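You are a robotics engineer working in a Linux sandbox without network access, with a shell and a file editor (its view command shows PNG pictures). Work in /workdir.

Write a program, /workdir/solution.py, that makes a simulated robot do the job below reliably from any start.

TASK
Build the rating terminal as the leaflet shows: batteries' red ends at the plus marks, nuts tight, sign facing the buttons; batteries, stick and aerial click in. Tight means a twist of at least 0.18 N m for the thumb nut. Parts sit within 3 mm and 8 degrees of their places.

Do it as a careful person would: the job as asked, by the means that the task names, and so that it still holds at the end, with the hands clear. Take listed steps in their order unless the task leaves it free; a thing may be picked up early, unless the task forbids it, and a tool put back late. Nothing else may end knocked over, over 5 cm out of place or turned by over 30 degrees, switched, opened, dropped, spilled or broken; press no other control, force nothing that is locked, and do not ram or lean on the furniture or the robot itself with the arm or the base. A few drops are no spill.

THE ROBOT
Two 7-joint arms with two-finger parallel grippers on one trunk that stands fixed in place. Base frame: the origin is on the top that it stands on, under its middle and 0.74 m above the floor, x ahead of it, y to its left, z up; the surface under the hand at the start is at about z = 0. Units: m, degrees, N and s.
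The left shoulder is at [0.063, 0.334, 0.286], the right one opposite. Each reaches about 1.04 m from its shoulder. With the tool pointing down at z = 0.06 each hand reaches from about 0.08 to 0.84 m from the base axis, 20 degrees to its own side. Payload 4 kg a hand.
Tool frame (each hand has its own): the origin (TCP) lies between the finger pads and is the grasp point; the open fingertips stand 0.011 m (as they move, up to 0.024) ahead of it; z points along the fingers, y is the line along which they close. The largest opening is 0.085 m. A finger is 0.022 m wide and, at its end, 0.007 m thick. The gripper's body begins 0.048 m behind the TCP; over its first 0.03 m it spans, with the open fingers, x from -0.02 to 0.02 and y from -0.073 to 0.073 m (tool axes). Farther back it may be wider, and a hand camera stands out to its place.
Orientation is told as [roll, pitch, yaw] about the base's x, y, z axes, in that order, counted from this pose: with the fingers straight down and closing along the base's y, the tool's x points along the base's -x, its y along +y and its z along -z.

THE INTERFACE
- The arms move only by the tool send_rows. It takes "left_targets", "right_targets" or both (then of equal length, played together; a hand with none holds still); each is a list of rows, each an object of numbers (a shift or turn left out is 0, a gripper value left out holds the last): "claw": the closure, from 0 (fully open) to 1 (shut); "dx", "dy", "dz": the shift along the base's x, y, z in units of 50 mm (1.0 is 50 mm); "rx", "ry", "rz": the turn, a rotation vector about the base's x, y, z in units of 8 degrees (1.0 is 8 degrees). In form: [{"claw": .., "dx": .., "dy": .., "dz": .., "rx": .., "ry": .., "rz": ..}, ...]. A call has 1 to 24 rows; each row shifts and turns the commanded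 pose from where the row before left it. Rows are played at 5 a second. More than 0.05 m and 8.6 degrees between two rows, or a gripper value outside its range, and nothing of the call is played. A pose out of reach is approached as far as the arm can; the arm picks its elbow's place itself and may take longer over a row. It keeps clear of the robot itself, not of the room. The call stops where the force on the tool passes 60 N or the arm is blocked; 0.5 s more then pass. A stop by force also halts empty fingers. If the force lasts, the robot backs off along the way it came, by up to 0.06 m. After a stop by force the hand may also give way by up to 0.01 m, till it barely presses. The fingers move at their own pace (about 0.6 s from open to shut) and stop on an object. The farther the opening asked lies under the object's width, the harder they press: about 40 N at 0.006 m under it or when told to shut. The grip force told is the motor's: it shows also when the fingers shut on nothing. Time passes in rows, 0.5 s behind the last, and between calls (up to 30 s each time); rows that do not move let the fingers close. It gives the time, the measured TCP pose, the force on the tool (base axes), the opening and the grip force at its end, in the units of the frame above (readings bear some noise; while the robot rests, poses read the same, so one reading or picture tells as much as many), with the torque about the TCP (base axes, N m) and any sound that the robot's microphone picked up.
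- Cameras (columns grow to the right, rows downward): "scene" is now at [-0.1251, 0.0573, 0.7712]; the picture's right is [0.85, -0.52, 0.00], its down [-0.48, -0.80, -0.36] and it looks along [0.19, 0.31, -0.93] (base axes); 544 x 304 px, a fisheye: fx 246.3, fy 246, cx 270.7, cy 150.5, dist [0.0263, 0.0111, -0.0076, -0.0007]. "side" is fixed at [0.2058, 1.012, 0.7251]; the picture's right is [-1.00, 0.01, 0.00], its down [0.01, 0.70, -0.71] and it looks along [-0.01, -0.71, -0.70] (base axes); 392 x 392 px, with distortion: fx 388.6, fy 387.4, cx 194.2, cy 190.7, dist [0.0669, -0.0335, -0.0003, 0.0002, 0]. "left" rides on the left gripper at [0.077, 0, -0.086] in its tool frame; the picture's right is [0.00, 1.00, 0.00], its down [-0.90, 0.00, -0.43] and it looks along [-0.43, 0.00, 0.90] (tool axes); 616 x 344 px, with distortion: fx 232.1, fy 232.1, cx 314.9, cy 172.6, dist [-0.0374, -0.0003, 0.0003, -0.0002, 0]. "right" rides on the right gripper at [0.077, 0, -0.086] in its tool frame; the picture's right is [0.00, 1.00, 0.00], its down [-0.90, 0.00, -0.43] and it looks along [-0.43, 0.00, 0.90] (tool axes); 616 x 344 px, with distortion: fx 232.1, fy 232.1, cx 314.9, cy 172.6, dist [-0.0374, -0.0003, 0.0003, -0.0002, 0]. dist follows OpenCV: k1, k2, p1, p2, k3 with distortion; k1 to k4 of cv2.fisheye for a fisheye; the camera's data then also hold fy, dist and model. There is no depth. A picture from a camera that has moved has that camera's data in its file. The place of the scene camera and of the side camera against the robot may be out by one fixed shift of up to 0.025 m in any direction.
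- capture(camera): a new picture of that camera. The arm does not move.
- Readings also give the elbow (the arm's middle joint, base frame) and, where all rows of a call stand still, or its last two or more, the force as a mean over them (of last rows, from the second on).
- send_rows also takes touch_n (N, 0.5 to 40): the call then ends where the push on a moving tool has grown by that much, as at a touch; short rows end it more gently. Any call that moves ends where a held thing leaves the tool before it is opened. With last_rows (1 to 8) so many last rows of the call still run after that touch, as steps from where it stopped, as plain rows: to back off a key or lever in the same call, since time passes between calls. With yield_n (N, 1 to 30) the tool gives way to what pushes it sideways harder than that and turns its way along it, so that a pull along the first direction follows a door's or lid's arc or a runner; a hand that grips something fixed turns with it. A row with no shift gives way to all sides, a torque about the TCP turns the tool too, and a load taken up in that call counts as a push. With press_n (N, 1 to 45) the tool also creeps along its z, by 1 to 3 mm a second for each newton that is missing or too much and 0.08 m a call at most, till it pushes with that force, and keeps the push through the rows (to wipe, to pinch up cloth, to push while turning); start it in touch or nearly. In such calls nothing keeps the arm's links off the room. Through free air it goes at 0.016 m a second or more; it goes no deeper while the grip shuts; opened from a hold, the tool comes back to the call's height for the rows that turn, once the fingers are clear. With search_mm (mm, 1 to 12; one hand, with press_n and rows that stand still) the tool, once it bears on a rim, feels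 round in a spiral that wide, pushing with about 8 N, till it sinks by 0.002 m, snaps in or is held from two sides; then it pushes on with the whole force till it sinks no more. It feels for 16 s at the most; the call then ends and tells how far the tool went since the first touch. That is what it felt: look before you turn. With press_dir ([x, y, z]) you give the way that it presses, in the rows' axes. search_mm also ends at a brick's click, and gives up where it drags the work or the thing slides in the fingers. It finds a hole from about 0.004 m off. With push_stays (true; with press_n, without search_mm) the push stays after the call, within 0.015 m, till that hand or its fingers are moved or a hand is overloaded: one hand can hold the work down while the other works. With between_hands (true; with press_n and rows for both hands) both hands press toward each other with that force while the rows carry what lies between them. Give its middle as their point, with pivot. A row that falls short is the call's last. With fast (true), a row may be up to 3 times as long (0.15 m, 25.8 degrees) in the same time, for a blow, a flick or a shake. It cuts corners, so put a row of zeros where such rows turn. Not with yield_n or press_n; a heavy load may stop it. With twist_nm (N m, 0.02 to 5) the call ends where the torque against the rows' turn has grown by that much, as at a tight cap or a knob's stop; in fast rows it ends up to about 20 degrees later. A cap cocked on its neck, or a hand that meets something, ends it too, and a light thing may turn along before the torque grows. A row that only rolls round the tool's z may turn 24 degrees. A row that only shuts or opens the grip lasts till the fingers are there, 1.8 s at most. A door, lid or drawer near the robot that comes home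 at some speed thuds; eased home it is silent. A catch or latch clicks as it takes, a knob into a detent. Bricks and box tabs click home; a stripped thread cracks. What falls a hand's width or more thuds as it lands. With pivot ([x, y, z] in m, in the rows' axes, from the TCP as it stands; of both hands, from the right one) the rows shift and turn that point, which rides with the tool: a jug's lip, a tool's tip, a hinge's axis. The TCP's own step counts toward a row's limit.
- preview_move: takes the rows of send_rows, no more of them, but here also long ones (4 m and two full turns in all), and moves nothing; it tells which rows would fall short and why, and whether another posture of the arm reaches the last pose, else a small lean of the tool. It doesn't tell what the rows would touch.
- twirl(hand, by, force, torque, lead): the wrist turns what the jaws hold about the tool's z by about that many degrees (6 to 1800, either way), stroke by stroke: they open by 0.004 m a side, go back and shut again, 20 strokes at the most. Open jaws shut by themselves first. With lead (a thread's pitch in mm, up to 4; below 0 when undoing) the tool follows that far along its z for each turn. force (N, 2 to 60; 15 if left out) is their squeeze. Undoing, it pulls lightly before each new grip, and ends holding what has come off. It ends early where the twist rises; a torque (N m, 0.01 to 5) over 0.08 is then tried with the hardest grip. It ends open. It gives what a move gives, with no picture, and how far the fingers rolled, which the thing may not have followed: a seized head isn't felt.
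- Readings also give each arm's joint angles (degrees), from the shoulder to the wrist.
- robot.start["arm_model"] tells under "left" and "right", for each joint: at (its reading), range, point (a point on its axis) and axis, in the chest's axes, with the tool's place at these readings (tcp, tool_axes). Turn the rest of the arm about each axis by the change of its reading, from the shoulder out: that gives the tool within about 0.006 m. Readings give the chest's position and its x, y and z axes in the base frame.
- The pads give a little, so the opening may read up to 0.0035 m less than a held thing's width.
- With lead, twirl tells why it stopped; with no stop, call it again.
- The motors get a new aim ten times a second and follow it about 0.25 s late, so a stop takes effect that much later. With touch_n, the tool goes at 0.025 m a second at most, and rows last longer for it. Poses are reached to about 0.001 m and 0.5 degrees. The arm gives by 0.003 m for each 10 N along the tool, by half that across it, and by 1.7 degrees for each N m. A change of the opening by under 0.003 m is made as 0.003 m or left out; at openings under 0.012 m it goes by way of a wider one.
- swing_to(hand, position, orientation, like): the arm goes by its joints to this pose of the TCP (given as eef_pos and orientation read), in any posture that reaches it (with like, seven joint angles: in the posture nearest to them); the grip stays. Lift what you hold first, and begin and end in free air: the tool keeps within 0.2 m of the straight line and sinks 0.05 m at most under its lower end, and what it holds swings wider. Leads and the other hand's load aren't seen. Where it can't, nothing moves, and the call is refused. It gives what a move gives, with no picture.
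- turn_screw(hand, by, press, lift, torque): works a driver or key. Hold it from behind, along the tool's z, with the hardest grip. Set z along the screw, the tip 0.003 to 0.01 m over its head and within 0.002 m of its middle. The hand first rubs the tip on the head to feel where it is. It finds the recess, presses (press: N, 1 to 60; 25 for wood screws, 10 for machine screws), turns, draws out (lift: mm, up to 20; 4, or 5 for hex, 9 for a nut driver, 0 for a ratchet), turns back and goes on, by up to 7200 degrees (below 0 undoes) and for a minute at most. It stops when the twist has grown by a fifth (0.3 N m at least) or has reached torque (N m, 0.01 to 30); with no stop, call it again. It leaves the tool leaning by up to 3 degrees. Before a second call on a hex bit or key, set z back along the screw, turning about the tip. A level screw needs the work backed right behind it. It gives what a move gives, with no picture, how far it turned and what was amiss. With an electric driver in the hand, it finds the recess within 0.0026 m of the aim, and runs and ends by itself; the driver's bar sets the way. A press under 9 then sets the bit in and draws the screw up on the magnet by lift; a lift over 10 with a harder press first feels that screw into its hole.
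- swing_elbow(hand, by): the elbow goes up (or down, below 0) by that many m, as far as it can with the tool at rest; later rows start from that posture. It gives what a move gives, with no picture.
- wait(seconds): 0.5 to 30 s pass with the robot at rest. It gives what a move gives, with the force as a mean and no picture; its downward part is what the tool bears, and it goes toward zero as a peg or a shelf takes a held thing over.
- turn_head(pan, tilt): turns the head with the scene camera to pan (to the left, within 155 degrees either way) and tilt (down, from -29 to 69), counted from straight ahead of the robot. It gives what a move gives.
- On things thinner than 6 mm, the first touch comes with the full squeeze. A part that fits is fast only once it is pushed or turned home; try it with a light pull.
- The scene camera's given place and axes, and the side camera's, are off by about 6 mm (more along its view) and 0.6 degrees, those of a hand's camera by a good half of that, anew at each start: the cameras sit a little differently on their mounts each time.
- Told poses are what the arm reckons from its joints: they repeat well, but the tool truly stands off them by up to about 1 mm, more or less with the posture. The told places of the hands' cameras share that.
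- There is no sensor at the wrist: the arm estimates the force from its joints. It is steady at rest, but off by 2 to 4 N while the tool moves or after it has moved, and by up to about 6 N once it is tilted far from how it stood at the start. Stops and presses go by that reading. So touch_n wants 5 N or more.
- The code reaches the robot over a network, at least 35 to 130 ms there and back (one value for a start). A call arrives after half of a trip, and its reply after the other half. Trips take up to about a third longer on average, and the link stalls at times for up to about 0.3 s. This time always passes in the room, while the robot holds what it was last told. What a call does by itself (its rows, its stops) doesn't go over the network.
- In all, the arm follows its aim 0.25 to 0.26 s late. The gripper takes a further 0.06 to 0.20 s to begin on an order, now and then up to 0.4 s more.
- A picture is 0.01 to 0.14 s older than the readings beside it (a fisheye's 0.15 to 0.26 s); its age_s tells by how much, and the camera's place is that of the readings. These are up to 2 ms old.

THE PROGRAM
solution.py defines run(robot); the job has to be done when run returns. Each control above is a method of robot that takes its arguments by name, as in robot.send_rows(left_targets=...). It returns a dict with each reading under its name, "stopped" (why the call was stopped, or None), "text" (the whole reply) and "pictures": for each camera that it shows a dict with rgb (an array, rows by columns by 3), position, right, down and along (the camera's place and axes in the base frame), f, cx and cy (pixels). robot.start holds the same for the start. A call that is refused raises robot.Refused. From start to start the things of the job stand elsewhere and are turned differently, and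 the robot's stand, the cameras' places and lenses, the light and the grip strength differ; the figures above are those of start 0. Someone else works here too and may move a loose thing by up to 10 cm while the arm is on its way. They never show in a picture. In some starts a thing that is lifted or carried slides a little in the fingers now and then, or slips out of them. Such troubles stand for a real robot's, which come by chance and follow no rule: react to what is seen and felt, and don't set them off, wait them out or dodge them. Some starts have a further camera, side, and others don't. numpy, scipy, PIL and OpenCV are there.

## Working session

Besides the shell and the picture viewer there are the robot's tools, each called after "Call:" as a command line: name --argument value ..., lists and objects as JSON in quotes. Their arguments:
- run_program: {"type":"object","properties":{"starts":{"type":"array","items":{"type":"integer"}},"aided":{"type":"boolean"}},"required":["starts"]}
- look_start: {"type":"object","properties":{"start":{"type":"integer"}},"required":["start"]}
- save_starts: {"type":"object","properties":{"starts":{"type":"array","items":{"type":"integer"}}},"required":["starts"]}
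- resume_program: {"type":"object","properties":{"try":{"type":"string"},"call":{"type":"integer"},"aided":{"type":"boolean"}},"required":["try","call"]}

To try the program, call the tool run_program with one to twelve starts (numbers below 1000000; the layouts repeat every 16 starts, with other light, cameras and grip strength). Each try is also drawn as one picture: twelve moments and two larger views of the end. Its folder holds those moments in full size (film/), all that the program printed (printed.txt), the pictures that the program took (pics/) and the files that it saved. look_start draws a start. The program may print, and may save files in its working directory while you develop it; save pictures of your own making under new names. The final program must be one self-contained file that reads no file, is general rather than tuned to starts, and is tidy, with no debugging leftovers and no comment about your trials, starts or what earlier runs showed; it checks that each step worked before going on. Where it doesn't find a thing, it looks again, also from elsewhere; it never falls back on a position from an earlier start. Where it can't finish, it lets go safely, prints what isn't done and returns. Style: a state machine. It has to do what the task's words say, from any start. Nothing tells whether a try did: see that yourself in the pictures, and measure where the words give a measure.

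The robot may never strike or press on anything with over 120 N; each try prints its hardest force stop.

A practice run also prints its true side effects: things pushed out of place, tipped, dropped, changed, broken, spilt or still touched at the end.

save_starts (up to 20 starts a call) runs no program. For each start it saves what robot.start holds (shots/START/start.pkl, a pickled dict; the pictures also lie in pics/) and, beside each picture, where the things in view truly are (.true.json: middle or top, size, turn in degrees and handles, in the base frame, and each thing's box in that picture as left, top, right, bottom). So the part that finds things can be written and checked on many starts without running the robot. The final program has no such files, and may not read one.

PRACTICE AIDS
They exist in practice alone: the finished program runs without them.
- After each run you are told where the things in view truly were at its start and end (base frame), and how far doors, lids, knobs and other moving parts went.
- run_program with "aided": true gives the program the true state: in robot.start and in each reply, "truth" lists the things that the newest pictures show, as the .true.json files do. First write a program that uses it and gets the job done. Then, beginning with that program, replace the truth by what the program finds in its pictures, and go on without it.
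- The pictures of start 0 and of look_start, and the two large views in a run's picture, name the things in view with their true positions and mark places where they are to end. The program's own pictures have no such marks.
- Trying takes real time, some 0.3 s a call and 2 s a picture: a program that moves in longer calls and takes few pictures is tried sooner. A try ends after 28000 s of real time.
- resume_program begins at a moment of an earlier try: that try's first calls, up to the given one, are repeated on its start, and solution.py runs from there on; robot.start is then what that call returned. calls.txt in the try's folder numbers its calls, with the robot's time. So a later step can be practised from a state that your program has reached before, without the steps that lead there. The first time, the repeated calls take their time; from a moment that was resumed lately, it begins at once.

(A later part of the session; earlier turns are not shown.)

```bash
cd /workdir; cat src/25_finding.py
```

```text
# --------------------------------------------------------------------------- finding things

CELL = 0.004
GRID = np.stack(np.meshgrid(np.arange(-0.06, 0.7, CELL), np.arange(-0.8, 1.12, CELL), [0.0], indexing="ij"), -1)[:, :, 0]


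def lookup(image, pixels, outside):
    pixels = np.asarray(pixels, np.float32)
    return cv2.remap(image, pixels[..., 0], pixels[..., 1], cv2.INTER_LINEAR, borderValue=outside)


class Evidence:
    """What some views show beyond the bodies that are known already."""

    def __init__(self, views, known):
        self.views, self.known = views, known
        self.depths, self.expected, self.maps = [], [], {}
        for view in views:
            rows, columns = view.rgb.shape[:2]
            pixels = np.stack(np.meshgrid(np.arange(0.5, columns, 2), np.arange(0.5, rows, 2)), -1)
            bodies = known + view.hiding
            depth, colour, owner = cast(bodies, view.eye, view.rays(pixels.reshape(-1, 2)))
            depth[np.isin(owner, unseen(bodies))] = 0
            depth = cv2.erode(depth.reshape(pixels.shape[:2]).astype(np.float32), np.ones((2, 2), np.uint8))
            self.depths.append(cv2.resize(depth, (columns, rows), interpolation=cv2.INTER_NEAREST))
            self.expected.append(tones(colour.reshape(*pixels.shape[:2], 3).astype(np.float32)))

    def map(self, tone):
        """For each view: 1 where it has the tone unexpectedly, -1 where it lacks it, 0 where that tells nothing."""
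        if tone not in self.maps:
            self.maps[tone] = []
            for view, expected in zip(self.views, self.expected):
                usual = cv2.resize(cv2.dilate(expected[tone], np.ones((3, 3), np.uint8)), view.rgb.shape[1::-1])
                printed = 0.7 * view.tones["white"] if tone in HUES else 0
                self.maps[tone].append(np.minimum(2 * view.tones[tone] - 1 + printed, 1 - usual).astype(np.float32))
        return self.maps[tone]

    def ballots(self, points, tone):
        """For each view: whether it sees the points, and its vote (-1 to 1) for the tone there."""
        for view, depth, image in zip(self.views, self.depths, self.map(tone)):
            pixels = view.project(points)
            seen = lookup(depth, pixels, 0) > 0.985 * lengths(points - view.eye) - 2 * MM
            yield seen, lookup(image, pixels, 0) * seen

    def votes(self, points, tone):
        """The sum of the views' votes for this tone at each point, and how many see the point."""
        seen, votes = zip(np.zeros((2, *points.shape[:-1])), *self.ballots(points, tone))
        return np.sum(votes, 0), np.sum(seen, 0)

    def plan(self, tone, z, where):
        """The votes for a tone over the table's grid at height z, within a mask."""
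        rows, columns = (slice(hits.min(), hits.max() + 1) for hits in np.nonzero(where))
        total, count = self.votes(GRID[rows, columns] + z * EZ, tone)
        plan = np.zeros(where.shape, np.float32)
        plan[rows, columns] = total / (count + 0.5)
        return plan * where

    def backing(self, shape, poses):
        """For each pose of a small shape: how well (-1 to 1) the views show its paints, and by how many pixels."""
        total, whole = np.zeros((2, len(poses)))
        for tone, points, areas, shows in shape.tinted:
            world = points @ poses[:, :3, :3].transpose(0, 2, 1) + poses[:, None, :3, 3]
            for view, (seen, votes) in zip(self.views, self.ballots(world, tone)):
                eyes = np.einsum("nij,ni->nj", poses[:, :3, :3], view.eye - poses[:, :3, 3])
                facing = np.maximum(eyes @ areas.T - (points * areas).sum(1), 0) * shows[(eyes @ BEARINGS.T).argmax(1)]
                pixels = facing * view.f[0] ** 2 / lengths(view.eye - world) ** 3
                total, whole = total + (pixels * votes).sum(1), whole + (pixels * seen).sum(1)
        return total / (whole + 20), total

    def cover(self, shape, T):
        """Like backing, for one pose but pixel by pixel."""
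        total = whole = 0
        for index, view in enumerate(self.views):
            corners = view.project(carry(T, shape.corners))
            (u0, v0), (u1, v1) = np.clip([corners.min(0), corners.max(0) + 1], 0, view.rgb.shape[1::-1]).astype(int)
            u, v = (axis.ravel() for axis in np.meshgrid(np.arange(u0, u1), np.arange(v0, v1)))
            depth, colour, owner = cast([(shape, T)], view.eye, view.rays(np.c_[u, v]))
            seen = (owner == 0) & (self.depths[index][v, u] > 0.985 * depth - 2 * MM)
            for tone, *_ in shape.tinted:
                painted = seen & (lengths(unit(colour) - unit(PAINTS[tone])) < 1e-3)
                total, whole = total + self.map(tone)[index][v, u] @ painted, whole + painted.sum()
        return total / (whole + 20), total

    def around(self, point, count=3):
        """The same, from the nearest views that have the point in plain sight."""
        sights = sorted((length(point - view.eye), index) for index, view in enumerate(self.views)
                        if lookup(self.depths[index], view.project(point[None, None]), 0) > 0 and view.inside(view.project(point), 12))
        part = copy.copy(self)
        part.views, part.depths, part.expected = ([items[index] for _, index in sights[:count]]
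                                                  for items in (self.views, self.depths, self.expected))
        part.maps = {}
        return part


def table_ends(evidence):
    """How far along y the table's wood is seen to go, to the right and to the left."""
    total, count = evidence.votes(GRID[15:165:3], "any")
    bare = (total < 0).sum(0) > 0.15 * (count > 0).sum(0) + 1
    y = GRID[0, :, 1]
    return y[~bare & (y < -0.3)].max(initial=y[0]), y[~bare & (y > 0.65)].min(initial=y[-1])


def rectangles(plan, size, count):
    """The likeliest level poses (x, y, yaw up to a half turn) of a rectangle of votes that has others around it."""
    reach = int(np.hypot(*size) / 2 / CELL) + 6
    offsets = np.stack(np.meshgrid(*[np.arange(-reach, reach + 1) * CELL] * 2, [0.0], indexing="ij"), -1)[:, :, 0]
    yaws, scores = np.arange(0, 180, 3.0), []
    for yaw in yaws:
        beyond = (np.abs(carry(turn(EZ, -yaw), offsets)[..., :2]) - np.divide(size, 2)).max(-1)
        inside, rim = ramp(-beyond, 0, CELL / 2), np.clip(-beyond / CELL, -1, 1) * (np.abs(beyond) < 4 * CELL)
        scores.append(cv2.filter2D(plan, -1, inside / inside.sum() / 2 + rim / np.abs(rim).sum(), borderType=cv2.BORDER_CONSTANT))
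    scores = np.array(scores)
    for _ in range(count):
        k, i, j = np.unravel_index(scores.argmax(), scores.shape)
        if scores[k, i, j] > 0.35:
            yield level(*GRID[i, j], yaws[k])
        scores[np.abs(wrap(2 * (yaws - yaws[k]))) < 30, max(i - 5, 0):i + 6, max(j - 5, 0):j + 6] = 0


def find_leaflet(evidence, where):
    """The pose of the leaflet's stand, by the straight foot of its sheet."""
    plan = evidence.plan("any", 0, where & (GRID[..., 0] > 0.36))
    plan = np.clip(2.5 * plan + 1.1, -1, 1) * (np.abs(plan) > 0.01)
    for spot in rectangles(plan, (0.43, 0.044), 1):
        return spot if spot[0, 1] > 0 else spot @ turn(EZ, 180)
    return None


def levels(bodies, spot):
    """The heights that something could rest on around a spot."""
    eye = np.r_[spot[:2], 1.0]
    points = np.concatenate([[spot], ring(spot, 0.012, 0.012)[0], ring(spot, 0.024, 0.024)[0]])
    rays = unit(points - eye)
    heights = np.round(1 + cast(bodies, eye, rays)[0] * rays[:, 2], 3)
    values, counts = np.unique(heights[heights < 0.06], return_counts=True)
    return values[np.argsort(-counts)[:2]] if len(values) else [0.0]


def resting(shape, attitude, spot, z):
    """The pose with this attitude that has the shape's brightest part over spot and its lowest point at z."""
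    origin = np.r_[spot[:2], 0] - carry(attitude, shape.tinted[-1][1].mean(0))
    return moved(attitude, np.r_[origin[:2], z - carry(attitude, shape.corners)[:, 2].min()])


class Flat:
    """How a large flat thing is found: by its tone, at one of the heights, within a leeway.

    A thing whose pattern repeats along its length with some pitch is also tried one step to either side.
    """

    def __init__(self, shape, tone, heights, leeway, pitch=0):
        self.shape, self.tone, self.heights, self.leeway, self.steps = shape, tone, heights, leeway, sorted({-pitch, 0, pitch})

    def refine(self, evidence, pose):
        views = evidence.around(carry(pose, self.shape.middle)).views or evidence.views[-2:]
        return max((fit(views, self.shape, pose @ shift(step, 0, 0), evidence.known, self.leeway, (8, 6, 5, 4, 3, 3, 2, 2, 1.5))
                    for step in self.steps), key=lambda found: found[1])

    def near(self, evidence, pose):
        """Its pose if it is about where it was, else None."""
        pose, quality = self.refine(evidence, pose)
        return pose if quality > 0.55 else None

    def find(self, evidence, where):
        """Its pose if it lies within the mask, else None."""
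        best, pose = 0.4, None
        for spot in rectangles(evidence.plan(self.tone, self.heights[0] + 0.01, where), (self.shape.hi - self.shape.lo)[:2], 3):
            for z, flip in itertools.product(self.heights, (0, 180)):
                T, quality = self.refine(evidence, spot @ level(0, 0, z, flip))
                if quality > best:
                    best, pose = quality, T
            if best > 0.55:
                break
        return pose


class Small:
    """How a small painted thing is found.

    rests are the ways it can lie: (axis, degrees about it, how usual that is, mm that it sinks into a hole).
    """

    def __init__(self, shape, rests):
        self.shape = shape
        upright_is_round = shape.round.all()
        ways = [(turn(EZ, yaw) @ turn(axis, degrees), usual, sum(sunk) * MM) for axis, degrees, usual, *sunk in rests
                for yaw in ([0] if upright_is_round and degrees % 180 == 0 else range(0, 360, 15))]
        self.attitudes, self.usual, self.sunk = (np.array(column) for column in zip(*ways))

    def guesses(self, evidence, spot):
        """The ways of lying near a spot that the views back best, and how usual they are."""
        heights = levels(evidence.known, spot)
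        poses = np.array([resting(self.shape, attitude, spot, max(z - sunk, 0))
                          for z in heights for attitude, sunk in zip(self.attitudes, self.sunk)])
        usual = np.tile(self.usual, len(heights))
        for step, keep in ((6 * MM, 40), (3 * MM, 24), (1.5 * MM, 14), (0.8 * MM, 6)):
            moves = np.array([shift(x * step, y * step, 0) for x in (-1, 0, 1) for y in (-1, 0, 1)])
            tried = moves[None] @ poses[:, None]
            scores = evidence.backing(self.shape, tried.reshape(-1, 4, 4))[1].reshape(len(poses), -1)
            order = np.argsort(-scores.max(1) - np.abs(scores.max(1)) * (usual - 1))[:keep]
            poses, usual = tried[order, scores.argmax(1)[order]], usual[order]
        return list(zip(poses, usual))

    def confirm(self, evidence, guesses):
        """The best of the guesses after refining them by their edges, and its merit (0 to 1)."""
        found = []
        for T, usual in guesses:
            if evidence.views and evidence.backing(self.shape, T[None])[0][0] > -0.2:
                T, quality = fit(evidence.views, self.shape, T, evidence.known, slack((4, 4, 1), (0.5, 0.5, 8)), (4, 3, 3, 2, 2, 1.5))
                share, pixels = evidence.cover(self.shape, T)
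                found.append((usual * pixels * (0.5 + quality), (quality + share) / 2, T))
        _, merit, pose = max(found, key=lambda entry: entry[0], default=(0, 0, None))
        return pose, merit

    def at(self, evidence, spot, *more):
        evidence = evidence.around(spot)
        pose, merit = self.confirm(evidence, self.guesses(evidence, spot) + list(more))
        if pose is not None and merit < 0.7:
            leaning = fit(evidence.views, self.shape, pose, evidence.known, slack(4, 12), (5, 4, 4, 3, 3, 3, 2, 2, 1.5))[0]
            leaning, better = self.confirm(evidence, [(leaning, 1)])
            if better > merit + 0.08:
                return leaning, better
        return pose, merit

    def near(self, evidence, pose):
        """Its pose if it is about where it was, else None."""
        pose, merit = self.at(evidence, carry(pose, self.shape.tinted[-1][1].mean(0)), (pose, 0.9))
        return pose if merit > 0.45 else None

    def find(self, evidence, where):
        """Its pose if it lies within the mask, else None."""
        tone, points = self.shape.tinted[-1][:2]
        size = max(2, int(np.ptp(points, axis=0).mean() * 0.7 / CELL))
        heights = (0.007, 0.02, 0.033, 0.046)
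        plans = np.array([cv2.blur(evidence.plan(tone, z, where) - ~where, (size, size)) for z in heights])
        pose, best = None, 0.35
        for _ in range(6):
            k, i, j = np.unravel_index(plans.argmax(), plans.shape)
            if plans[k, i, j] <= 0 or best > 0.6:
                break
            plans[:, max(i - 4, 0):i + 5, max(j - 4, 0):j + 5] = -1
            T, merit = self.at(evidence, GRID[i, j] + heights[k] * EZ)
            if merit > best:
                pose, best = T, merit
        return pose


class Printed(Small):
    """How the sign is found: of the four poses that have the same outline, the one that has its stars where they show."""

    STARS = np.array([(x, -2.1, z) for x in range(-26, 27, 2) for z in (62, 64, 66)]) * MM

    def stars(self, evidence, T):
        """How well (-1 to 1) the views show yellow on blue at the place of the stars; 0 if none shows that place."""
        points, votes = carry(T, self.STARS), []
        for view, (seen, _) in zip(evidence.views, evidence.ballots(points[None], "blue")):
            if seen.mean() > 0.6 and unit(points.mean(0) - view.eye) @ T[:3, 1] > 0.2:
                red, _, blue = view.sample(view.project(points[None]))[seen].T
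                votes.append(np.clip(5 * np.percentile((red - blue) / (blue + 10), 80) + 1.2, -1, 1))
        return sum(votes) / (len(votes) + 0.1)

    def righted(self, evidence, pose):
        middle = frame(None, self.shape.middle)
        poses = [pose] + [pose @ middle @ turn(axis, 180) @ inverse(middle) for axis in (EZ, EY, EX)]
        return poses[np.argmax([self.stars(evidence, T) - 0.1 * rank for rank, T in enumerate(poses)])]

    def confirm(self, evidence, guesses):
        pose, merit = super().confirm(evidence, guesses)
        return pose if pose is None else self.righted(evidence, pose), merit
```

```bash
cd /workdir; cat src/30_arm.py
```

```text
# --------------------------------------------------------------------------- the arms

UPPER_ARM, FOREARM, WRIST = 0.4208, 0.3143, 0.3095


class Setback(Exception):
    """A move or a step did not turn out as planned."""


class NoWay(Setback):
    """An arm cannot get to where it should go."""


class Stuck(Setback):
    """A part stands in its seat but does not go home."""


def pointing(position, yaw, pitch=0):
    """A tool pose that points down, turned by yaw and pitched about its closing axis."""
    return level(*position, yaw) @ frame(TOOL_DOWN) @ turn(EY, pitch)


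def heading(T):
    """A tool's orientation as its yaw (degrees) and the rotation vector that tips it from upright."""
    attitude = Rotation.from_matrix(T[:3, :3] @ TOOL_DOWN)
    yaw = np.degrees(2 * np.arctan2(*attitude.as_quat()[2:]))
    return yaw, (Rotation.from_euler("z", -yaw, degrees=True) * attitude).as_rotvec()


def between(A, B, step=0.04, degrees=8.0):
    """Poses on the straight way from A (left out) to B."""
    far, turned = apart(A, B)
    count = max(1, int(np.ceil(max(far / step, turned / degrees) - 1e-6)))
    spin = to_twist(inverse(A) @ B)[3:]
    return [moved(A @ from_twist(np.r_[0, 0, 0, spin * t]), (B[:3, 3] - A[:3, 3]) * t) for t in np.arange(1, count + 1) / count]


def row(A, B):
    step = (B[:3, 3] - A[:3, 3]) / 0.05
    spin = Rotation.from_matrix(B[:3, :3] @ A[:3, :3].T).as_rotvec(degrees=True) / 8
    return dict(zip(("dx", "dy", "dz", "rx", "ry", "rz"), np.r_[step, spin].tolist()))


def arch(start, goal, height, bulge, spin, timing):
    """A way that rises to height, crosses over with a bulge away from the robot and sinks to the goal.

    It turns by spin degrees; timing is the share of the crossing at which it does so, or None for all along.
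    """
    (yaw, tipped), (_, tipped_at_goal) = heading(start), heading(goal)
    a, b = (np.r_[T[:2, 3], max(T[2, 3], height)] for T in (start, goal))
    keys = np.array([(0, 0), (1, 1)] if timing is None else [(0, 0), (timing, 0), (timing, 1), (1, 1)], float)
    sway = np.degrees(length(tipped_at_goal - tipped))
    poses = [start]
    for first, last in zip(keys, keys[1:]):
        crossed, turned = last - first
        count = int(np.ceil(max(crossed * (length(b - a) + 2 * bulge) / 0.036, np.hypot(turned * spin, crossed * sway) / 7.6)))
        for t, u in np.linspace(first, last, count + 1):
            attitude = turn(EZ, yaw + u * spin) @ from_twist(np.r_[0, 0, 0, tipped + t * (tipped_at_goal - tipped)])
            poses.append(moved(attitude @ frame(TOOL_DOWN), a + t * (b - a) + np.sin(np.pi * t) * bulge * EX))
    way = [start]
    for pose in poses[1:] + [goal]:
        if np.abs(pose - way[-1]).max() > 1e-5:
            way += between(way[-1], pose, 0.045, 8.3)
    return way


class Linkage:
    """An arm's chain of joints. It foresees the postures that a way leads to: the arm follows with the least motion."""

    def __init__(self, model, chest):
        self.points = np.vstack([model["point"], model["tcp"]]) + chest
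        self.axes, self.at, self.attitude = unit(model["axis"]), np.array(model["at"]), np.array(model["tool_axes"]).T
        self.ends = np.minimum(np.abs(model["range"]).max(1), (180, 180, 120, 180, 120, 180, 180))

    def chain(self, postures):
        """For rows of joint angles: the places of the joints and the TCP, the tool's attitude, and the Jacobian."""
        own = Rotation.from_rotvec(((postures - self.at).T[..., None] * self.axes[:, None]).reshape(-1, 3), degrees=True)
        turns = np.array(list(itertools.accumulate(own.as_matrix().reshape(7, -1, 3, 3), np.matmul)))
        links = np.einsum("knij,kj->nki", turns, np.diff(self.points, axis=0))
        points = self.points[0] + np.pad(links.cumsum(1), ((0, 0), (1, 0), (0, 0)))
        hinges = np.einsum("knij,kj->nki", turns, self.axes)
        jacobian = np.concatenate([np.cross(hinges, points[:, -1:] - points[:, :-1]), hinges], 2).swapaxes(1, 2)
        return points, turns[-1] @ self.attitude, jacobian

    def toward(self, postures, pose):
        points, attitudes, J = self.chain(postures)
        miss = np.c_[pose[:3, 3] - points[:, -1], Rotation.from_matrix(pose[:3, :3] @ attitudes.swapaxes(1, 2)).as_rotvec()]
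        motion = J.swapaxes(1, 2) @ np.linalg.solve(J @ J.swapaxes(1, 2) + 1e-5 * np.eye(6), miss[..., None])
        return postures + np.degrees(motion[..., 0])

    def swivels(self, posture, pose, count):
        """Postures that keep the tool at its pose, in order: count small steps to either side of the given one."""
        found = collections.deque([np.array(posture)])
        for side, add in ((-1, found.appendleft), (1, found.append)):
            posture = found[-1]
            free = side * np.linalg.svd(self.chain(posture[None])[2][0])[2][-1]
            for _ in range(count):
                onward = np.linalg.svd(self.chain(posture[None])[2][0])[2][-1]
                free = onward * np.sign(onward @ free)
                posture = self.toward(posture[None] + 6 * free, pose)[0]
                add(posture)
        return np.array(found)

    def unease(self, postures, bodies):
        """For each posture: how near it is to the joints' ends or its elbow to a body (1 is too near), and how askew it is."""
        elbows = self.chain(postures)[0][:, 3]
        gaps = np.min([shape.gap(carry(inverse(T), elbows)) for shape, T in bodies], 0)
        spare = np.delete(self.ends - np.abs(postures), 3, 1).min(1)
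        return np.maximum(np.maximum((0.13 - gaps) / 0.065, (30 - spare) / 28), 0), np.abs(postures[:, 2]) / 55


class Arm:
    """One arm with its gripper and hand camera. Poses are corrected by what that camera has shown."""

    def __init__(self, robot, readings, side):
        self.robot, self.readings, self.side = robot, readings, side
        self.sign = 1 if side == "left" else -1
        self.shoulder = np.array([0.06, 0.33 * self.sign, 0.2858])
        self.linkage = Linkage(readings["arm_model"][side], readings["chest position"])
        self.mount, self.offset, self.bias = NOMINAL_MOUNT, np.zeros(3), np.zeros(3)
        self.aim = self.pose
        self.clicked = False

    def read(self, name):
        return self.readings[f"{self.side}_{name}"]

    @property
    def pose(self):
        attitude = Rotation.from_euler("xyz", self.read("orientation"), degrees=True).as_matrix()
        return frame(attitude @ TOOL_DOWN, self.read("eef_pos") + self.bias)

    @property
    def width(self):
        return float(np.clip(self.read("grip_width"), 0, FULL_OPENING + 0.0003))

    @property
    def force(self):
        return np.array(self.read("wrist_force"))

    @property
    def bodies(self):
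        """Rough stand-ins for the hand and the elbow, as seen by the other arm."""
        hand = Shape([rod(0, 0, 100, -420, 25, UNSEEN, None)])
        return [(hand, self.pose), (Shape([rod(0, 0, 70, -70, 70, UNSEEN, None)]), frame(None, self.read("elbow")))]

    def postures(self, poses):
        """For each pose: how far the wrist is from the shoulder, how it is bent and how the hand is rolled."""
        poses = np.asarray(poses)
        fingers = poses[:, :3, 2]
        wrist = poses[:, :3, 3] - WRIST * fingers - self.shoulder
        span = lengths(wrist)
        sag = np.arccos(np.clip((span ** 2 + FOREARM ** 2 - UPPER_ARM ** 2) / (2 * span * FOREARM), -1, 1))
        slope = (np.arcsin(wrist[:, 2] / span) - sag)[:, None]
        forearm = np.cos(slope) * unit(wrist * (1, 1, 0)) + np.sin(slope) * EZ
        hinge = np.cross(forearm, fingers)
        bend = np.arctan2(lengths(hinge), (forearm * fingers).sum(1))
        roll = np.arctan2((hinge * poses[:, :3, 0]).sum(1), -(hinge * poses[:, :3, 1]).sum(1))
        return span, np.degrees(bend), np.degrees(roll)

    def strain(self, poses):
        """For each pose: 0 if it is reached with ease, more near the arm's limits, infinite beyond them."""
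        span, bend, roll = self.postures(poses)
        nearness = np.stack([(0.275 - span) / 0.03, (span - 0.69) / 0.032, (bend - 100) / 12, (20 - bend) / 17,
                             (np.abs(roll) - 135) / 38])
        return np.where(nearness.max(0) > 1, np.inf, (np.maximum(nearness, 0) ** 2).sum(0))

    def take(self, reply):
        self.readings.update({name: value for name, value in reply.items() if name != "pictures"})
        self.clicked |= any(line.startswith("heard") and ("snap" in line or "click" in line) for line in reply["text"].splitlines())
        return reply["stopped"]

    def rows(self, poses):
        return [row(A, B) for A, B in zip([self.aim] + poses, poses)]

    def play(self, poses, **options):
        """Runs through the poses; gives the reason if the robot stopped short of the last."""
        for first in range(0, len(poses), 24):
            part = poses[first:first + 24]
            stopped = self.take(self.robot.send_rows(**{f"{self.side}_targets": self.rows(part)}, **options))
            self.aim = self.pose if stopped or "press_n" in options else part[-1]
            if stopped:
                return stopped
        return None

    def follow(self, way):
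        """Goes a way through free air, and makes up for a shortfall at its end."""
        for _ in range(3):
            stopped = self.play(way)
            far, turned = apart(self.pose, way[-1])
            if not stopped and far < 2.5 * MM and turned < 1.5:
                return
            self.aim = self.pose
            if stopped or far > 0.04 or length(self.force) > 12:
                break
            way = between(self.aim, way[-1])
        raise Setback(stopped) if stopped else NoWay(f"the {self.side} arm fell short")

    def line(self, goal, step=0.03):
        self.follow(between(self.aim, goal, step))

    def feel(self, goal, step, newtons):
        """Goes slowly toward the goal; tells whether the hand met something."""
        return bool(self.play(between(self.aim, goal, step), touch_n=newtons))

    def press(self, newtons, rows=5, **options):
        self.play([self.aim] * rows, press_n=newtons, press_dir=[0, 0, -1], **options)

    def press_to_click(self):
        """Presses ever harder until something clicks, and eases off."""
        for newtons in (25, 36, 45):
            if not self.clicked:
                self.press(newtons)
        for _ in range(4):
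            if not self.clicked and self.force[2] < 51:
                self.play([moved(self.aim, -MM * EZ)])
        self.aim = self.pose
        self.ease()

    def ease(self):
        """Takes the push off what the hand bears on."""
        for _ in range(6):
            if self.force[2] < 6:
                break
            self.play([moved(self.aim, (self.force[2] - 2) / 3 * MM * EZ)])
            self.aim = self.pose

    def grip(self, width):
        claw = float(np.clip(1 - width / FULL_OPENING, 0, 1))
        self.take(self.robot.send_rows(**{f"{self.side}_targets": [{"claw": claw}]}))

    def twirl(self, degrees, pitch, torque):
        """Screws what is between the fingers; gives how far they rolled, and the reason if they stopped short."""
        reply = self.robot.twirl(hand=self.side, by=float(degrees), force=25, torque=torque, lead=float(np.copysign(pitch, degrees)))
        stopped = self.take(reply)
        self.aim = self.pose
        return reply["fingers rolled"], stopped

    def wrench(self, degrees):
        """Turns what is between the fingers a little; gives the twist that it bore, by what letting go takes off."""
        opening, twists = self.width, []
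        if self.read("joint angles")[-1] > 130:
            self.line(self.aim @ turn(EZ, -40))
        self.grip(0)
        self.play([self.aim @ turn(EZ, degrees)])
        for width in (0, opening):
            twists.append(self.read("torque")[2])
            self.grip(width)
        return np.mean(twists) - self.read("torque")[2]

    def swing(self, goal, posture):
        orientation = Rotation.from_matrix(goal[:3, :3] @ TOOL_DOWN).as_euler("xyz", degrees=True)
        self.take(self.robot.swing_to(hand=self.side, position=(goal[:3, 3] - self.bias).tolist(),
                                      orientation=orientation.tolist(), like=np.array(posture, float).tolist()))
        self.aim = self.pose

    def untangle(self, goal):
        """Rises and goes to the goal by the joints, which brings them back from their ends."""
        self.play(between(self.aim, moved(self.aim, max(0, 0.28 - self.aim[2, 3]) * EZ), 0.03))
        self.swing(goal, (0, 10, 0, 100, 0, 70, 0))

    def look(self):
        view = View(self.robot.capture(camera=self.side)["pictures"][self.side], self.mount, self.width, self.offset)
        self.bias = self.bias + view.tool[:3, 3] - self.pose[:3, 3]
        self.aim = moved(self.aim, 0.6 * (view.tool[:3, 3] - self.aim[:3, 3]))
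        return view

    def can_follow(self, way):
        """Asks the robot whether it can go this way without meeting itself."""
        stride = int(np.ceil(len(way) / 24))
        rows = self.rows(way[::-1][::stride][::-1])
        return "every row is in reach" in self.robot.preview_move(**{f"{self.side}_targets": rows})["text"]

    def ways(self, start, goal, balls, bodies):
        """Ways from start to goal that the arm reaches and that keep clear of the bodies, lowest first."""
        room = min(0.015, clearance([start, goal], balls, bodies, 0.02) - 0.002)
        spin = wrap(heading(goal)[0] - heading(start)[0])
        for height, bulge, timing in itertools.product((0, 0.11, 0.15, 0.2, 0.27, 0.36), (0, 0.07, 0.15), (None, 0.5, 0, 1)):
            if 0 < height < min(start[2, 3], goal[2, 3]):
                continue
            for degrees in (spin, spin - np.copysign(360, spin)):
                way = arch(start, goal, height, bulge, degrees, timing)
                out_of_reach = np.isinf(self.strain(way))
                strays = out_of_reach[np.argmin(out_of_reach):].any()
                if strays or np.abs(np.diff(self.postures(way)[2])).max(initial=0) > 60:
                    continue
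                if clearance(way, balls, bodies, room) >= room:
                    yield way[1:] or way

    def set_elbow(self, way, bodies, now=24):
        """Swivels the elbow to where it will fare best along the way; tells whether it will do there."""
        pose, furniture = self.aim, [bodies[index] for index in unseen(bodies)]
        starts = self.linkage.swivels(self.read("joint angles"), pose, now)
        courses = np.array(list(itertools.accumulate(way, self.linkage.toward, initial=starts)))
        near, askew = (values.reshape(courses.shape[:2]) for values in self.linkage.unease(courses.reshape(-1, 7), furniture))
        on_the_swivel = np.r_[np.maximum.accumulate(near[0, now::-1])[:0:-1], np.maximum.accumulate(near[0, now:])]
        effort = np.abs(np.arange(len(starts)) - now)
        costs = 3 * near.max(0) ** 2 + (3 * near ** 2 + askew ** 2).mean(0) + askew[-1] ** 2 + 0.3 * (effort > 0) + 0.02 * effort
        costs[np.maximum(on_the_swivel, near.max(0)) > max(1, near[0, now] + 0.02)] = np.inf
        best = costs.argmin()
        if np.isinf(costs[best]):
            return False
        for index in np.linspace(now, best, 1 + (effort[best] + 3) // 4)[1:]:
            self.swing(pose, starts[round(index)])
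        return True

    def travel(self, goal, bodies, load=np.zeros((0, 4)), onward=()):
        """Goes to the goal through free air, provided that it could go on from there through `onward`."""
        balls = np.concatenate([hand_balls(round(self.width, 3)), load])
        for way in itertools.islice(self.ways(self.aim, goal, balls, bodies), 0, 13, 4):
            if self.set_elbow(way + list(onward), bodies) and self.can_follow(way + list(onward)):
                self.follow(way)
                return
        raise NoWay(f"the {self.side} arm has no way there")
```

```bash
cd /workdir; cat src/35_parts.py
```

```text
# --------------------------------------------------------------------------- the parts and how to hold them

HOVER = 0.055
ROUND = [turn(EZ, degrees) for degrees in range(0, 360, 15)]
PITCHES = (0, -15, 15, -30, 30, -45, 45)

Hold = collections.namedtuple("Hold", "tool width cost")
Grasp = collections.namedtuple("Grasp", "tool spin opening cost")
Move = collections.namedtuple("Move", "arm hold pick place goal cost")


@dataclasses.dataclass
class Kind:
    """What is known of a sort of part."""

    finder: object
    holds: list
    spins: list  # the turns that leave it as it was
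    rests: list  # the attitudes in which it may be put down on the way
    depth: float  # how far it goes down from the rim of its seat
    clicks: bool = False
    screws: bool = False


def holds(point, width, depths, azimuths=(0,), side=0, pitches=PITCHES, cost=0.0):
    """Tool poses in a part's frame that grip it at point, coming from above or turned by `side` about the closing axis.

    The fingers' foremost corner passes the point by one of the depths; all sizes are in mm.
    """
    found = []
    for azimuth, pitch, (rank, depth) in itertools.product(azimuths, pitches, enumerate(depths)):
        lean = np.sign(pitch)
        corner = pointing(np.multiply(point, MM), azimuth, side) @ shift(-lean * max(3, 11 - 0.3 * abs(pitch)) * MM, 0, depth * MM)
        tool = corner @ turn(EY, pitch) @ shift(lean * 11 * MM, 0, -fingertip(width * MM))
        found.append(Hold(tool, width * MM, cost + 0.8 * rank + (pitch / 45) ** 2))
    return found


def endwise(width, depth, cost):
    """The hold that closes on the two ends of a round part."""
    return [hold._replace(tool=turn(EX, 90) @ hold.tool) for hold in holds((0, 0, 0), width, [depth], (0, 180), pitches=[0], cost=cost)]


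def all_ways(attitude):
    return [spin @ attitude for spin in ROUND[::2]]


def button_kind(paint):
    finder = Small(button_shape(paint), [(EX, 0, 1, 7), (EX, 0, 0.95), (EX, 14, 0.85), (EX, 27, 0.9), (EX, 97, 0.85), (EX, 180, 0.85)])
    grips = holds((0, 0, 19), 28, (7, 3)) + holds((0, 0, 8.5), 34.4, (6,), side=180, cost=1)
    return Kind(finder, grips, ROUND, ROUND[:1] + all_ways(turn(EX, 97)), 7 * MM)


LYING = [(EX, 90, 0.88), (EX, -90, 0.88)]
LAID = all_ways(turn(EX, 90)) + all_ways(turn(EX, -90))
TRAY_FINDER = Flat(TRAY, "grey", [0], slack((6, 6, 0.3), (0.1, 0.1, 3)))
CASE_FINDER = Flat(CASE, "grey", [0], slack((6, 6, 0.3), (0.1, 0.1, 3)))
BOARD_KIND = Kind(Flat(BOARD, "green", [0.014, 0], slack((6, 6, 2), (2, 1, 3)), BUTTON_PITCH * MM),
                  [hold for azimuth in range(0, 180, 30) for hold in holds((0, 0, 8), 17.8, [3.5], [azimuth], cost=abs(azimuth - 90) / 45)],
                  ROUND[::12], ROUND[:12:2], 9.6 * MM)
PLATE_KIND = Kind(Flat(PLATE, "white", [0.014, 0], slack((6, 6, 2), (3, 3, 3))),
                  holds((0, BLOCK_Y, 13), 18, [6.5], (0, 180)), ROUND[:1], ROUND[::2], 18 * MM)
BATTERY_KIND = Kind(Small(BATTERY, [(EX, 90, 1), (EX, 73, 0.9), (EX, 107, 0.9), (EX, 0, 0.88), (EX, 180, 0.88)]),
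                    holds((0, 0, 0), 14, (5.5, 3.5), side=90) + holds((0, 0, 0), 14, (5.5, 3.5), side=-90) + endwise(49, 5.5, 4),
                    ROUND, LAID[:12], 7 * MM, clicks=True)
NUT_KIND = Kind(Small(NUT, [(EX, 0, 1), (EX, 20, 0.88), (EX, 90, 0.9)]), holds((0, 0, 0), 25.6, (5, 2)),
                ROUND + [spin @ turn(EX, 180) for spin in ROUND], ROUND[:1], 10 * MM, screws=True)
STICK_KIND = Kind(Small(STICK, [(EX, 0, 1, 8)] + LYING + [(EY, 90, 0.85), (EY, -90, 0.85)]),
                  holds((0, 0, 32), 8.6, (12, 7), (0, 180)) + holds((0, 0, 32), 17.4, (12, 3), (90, 270), cost=0.5),
                  ROUND[:1], LAID, 7.2 * MM, clicks=True)
AERIAL_KIND = Kind(Small(AERIAL, [(EX, 0, 1), (EX, 90, 0.9)]), holds((0, 0, 21), 12.6, (9, 4.5)),
                   ROUND, ROUND[:1] + LAID[:12], 7 * MM, clicks=True)
SIGN_KIND = Kind(Printed(SIGN, [(EX, 0, 1, 15)] + LYING), holds((0, 0, 63), 4, [12], (0, 180)), ROUND[:1], LAID, 14 * MM)


class Thing:
    """Something on the table. A part also has its seat in the case's frame, and a guide to find the seat by."""

    def __init__(self, name, finder, kind=None, guide=None, seat=None, home=None):
        self.name, self.finder, self.shape = name, finder, finder.shape
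        self.kind, self.guide, self.seat, self.home = kind, guide, seat, home
        self.pose = self.last_seen = None
        self.fitted, self.inspected, self.tries = False, False, 0

    @property
    def centre(self):
        return carry(self.pose, self.shape.middle)

    def lose(self):
        """Marks it as something that has to be looked for, around where it was."""
        self.last_seen, self.pose, self.fitted = self.centre, None, False


def part(name, kind, guide, x, y, z, attitude=np.eye(4), home=None):
    return Thing(name, kind.finder, kind, guide, shift(x * MM, y * MM, z * MM) @ attitude, home)


def parts_list(case):
    """The parts in the leaflet's order."""
    board = part("switch board", BOARD_KIND, case, 0, BUTTON_Y, RAILS)
    plate = part("face plate", PLATE_KIND, case, 0, 0, PLATE_SEAT)
    top = PLATE_SEAT + PLATE_TOP
    return ([part("battery", BATTERY_KIND, case, x, BAY_Y, 19, turn(EY, 90)) for x in BAYS] + [board]
            + [part(f"{colour} button", button_kind(PAINTS[colour]), board, (k - 2) * BUTTON_PITCH, BUTTON_Y, RAILS + 5)
               for k, colour in enumerate(BUTTON_COLOURS)] + [plate]
            + [part("thumb nut", NUT_KIND, plate, side * STUD_X, STUD_Y, top + 7) for side in SIDES]
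            + [part("memory stick", STICK_KIND, plate, -SOCKET_X, BLOCK_Y, top + 5.2, home=shift(-0.09, 0.075, 0.004)),
               part("aerial", AERIAL_KIND, plate, SOCKET_X, BLOCK_Y, top + 4, home=shift(0.09, 0.075, 0.012)),
               part("sign", SIGN_KIND, plate, 0, BLOCK_Y, top + 2, home=shift(0, 0.087, 0.012))])


def backed(tool, height):
    """The tool's pose drawn up by height, along the faces of its pads."""
    return moved(tool, height * unit(EZ - tool[2, 1] * tool[:3, 1]))


class Grasps:
    """The best grasp of a part at one pose, for each arm and hold. At its seat the hand should stand more upright."""

    def __init__(self, kind, pose, arms, bodies, whim, at_seat=False):
        self.kind, self.pose, self.bodies = kind, pose, bodies
        self.tools = pose @ np.array(kind.spins)[None] @ np.array([hold.tool for hold in kind.holds])[:, None]
        tools = self.tools.reshape(-1, 4, 4)
        lifted = tools + (shift(0, 0, HOVER) - np.eye(4))
        tilt, lean = np.degrees(np.arccos(np.clip(-tools[:, 2, 2], -1, 1))), np.degrees(np.arcsin(np.abs(tools[:, 2, 1]).clip(0, 1)))
        steepest = 7 if at_seat and kind.screws else 56
        awkward = np.where((tilt < steepest) & (lean < 16), (2.5 if at_seat else 1) * (tilt / 30) ** 2 + (lean / 8) ** 2, np.inf)
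        self.least, self.settled = {}, {}
        for arm in arms:
            turned = (arm.postures(tools)[2] / 180) ** 2
            costs = awkward + 2 * arm.strain(tools) + arm.strain(lifted) + 0.5 * turned + whim * np.random.random(len(tools))
            self.least[arm] = costs.reshape(self.tools.shape[:2])

    def crowding(self, tool, width, opening):
        """What it costs that the hand comes near other things on its way down."""
        wide, shut = hand_balls(round(opening, 4)), hand_balls(round(width + 0.6 * MM, 4))
        if clearance([backed(tool, h) for h in (0, 0.01, 0.025)], wide, [(self.kind.finder.shape, self.pose)], MM) < 0:
            return np.inf
        nearest = min(clearance([tool], balls, self.bodies, MM) for balls in (wide, shut))
        if nearest < -3 * MM:
            return np.inf
        room = clearance([backed(tool, h) for h in (0.004, 0.014, 0.03, HOVER)], wide, self.bodies, 5 * MM)
        return np.inf if room < -3 * MM else (4 + 3 * (0.5 - nearest / MM)) * (nearest < 0.5 * MM) + ((5 - room / MM) / 2.5) ** 2

    def best(self, arm, index):
        if (arm, index) not in self.settled:
            width, costs = self.kind.holds[index].width, self.least[arm][index]
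            best = Grasp(None, None, None, np.inf)
            for k, (margin, extra) in itertools.product(np.argsort(costs), ((12 * MM, 0), (6 * MM, 0.7))):
                if costs[k] + extra < best.cost:
                    cost = costs[k] + extra + self.crowding(self.tools[index, k], width, width + margin)
                    if cost < best.cost:
                        best = Grasp(self.tools[index, k], self.kind.spins[k], width + margin, cost)
            self.settled[arm, index] = best
        return self.settled[arm, index]


def best_move(source, target, limit=np.inf):
    """The cheapest way to take a part in one grip from the source (None: it is in the hand) to the target, or None."""
    ends = [target] + [source] * (source is not None)
    options = [(hold.cost + sum(end.least[arm][index].min() for end in ends), arm, index, hold)
               for arm in target.least for index, hold in enumerate(target.kind.holds)]
    move = None
    for bound, arm, index, hold in sorted(options, key=lambda option: option[0]):
        if bound >= limit:
            break
        grasps = [end.best(arm, index) for end in ends]
        cost = hold.cost + sum(grasp.cost for grasp in grasps)
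        if cost < limit:
            move, limit = Move(arm, hold, grasps[-1], grasps[0], target.pose, cost), cost
    return move


def drags(start, bodies, suits):
    """Poses that suit the case and that it can be dragged to without nearing the bodies, the nearest first."""
    def gaps(pose):
        return np.array([shape.gap(carry(inverse(T) @ pose, FOOTPRINT)).min() for shape, T in bodies])

    allowed, steps = np.minimum(0.015, gaps(start) - MM), np.arange(-12, 13) * 0.011
    for x, y, yaw in sorted(itertools.product(steps, steps, (0, -13, 13, -26, 26, -45, 45, -70, 70)),
                            key=lambda drag: (np.hypot(*drag[:2]) / 0.05) ** 3 + abs(drag[2] / 30) ** 3):
        goal = moved(start @ turn(EZ, yaw), (x, y, 0))
        if suits(goal) and all((gaps(pose) > allowed).all() for pose in between(start, goal, 0.01, 4)[::-1]):
            yield goal


def resting_places(kind, bodies, table, near):
    """For each of a part's rests: poses on the bare table with room around them, some near a point and some between the arms."""
    plan = GRID[::3, ::3]
    eye = np.array([0.3, 0.1, 30.0])
    bare = (cast(bodies, eye, unit(plan.reshape(-1, 3) - eye))[2] < 0).reshape(plan.shape[:2]) & table[::3, ::3]
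    room = cv2.distanceTransform(np.pad(bare & (plan[..., 0] > 0.05), 1).astype(np.uint8), cv2.DIST_L2, 5)[1:-1, 1:-1] * 3 * CELL
    shape = kind.finder.shape
    for attitude in kind.rests:
        outline = carry(attitude, shape.corners - shape.middle)
        footprint = np.zeros((31, 31), np.uint8)
        cv2.fillConvexPoly(footprint, cv2.convexHull(np.round(outline[:, 1::-1] / (3 * CELL) + 15).astype(np.int32)), 1)
        margin = cv2.erode(room, footprint)
        for wish in (near, (0.33, 0.0), (0.3, 0.3)):
            merit = np.where(margin > 0.02, 3 * np.minimum(margin, 0.07) - lengths(plan[..., :2] - wish[:2]), -np.inf)
            if merit.max() > -np.inf:
                spot = plan[np.unravel_index(merit.argmax(), merit.shape)]
                yield moved(attitude, spot - carry(attitude, shape.middle) - outline[:, 2].min() * EZ)
```

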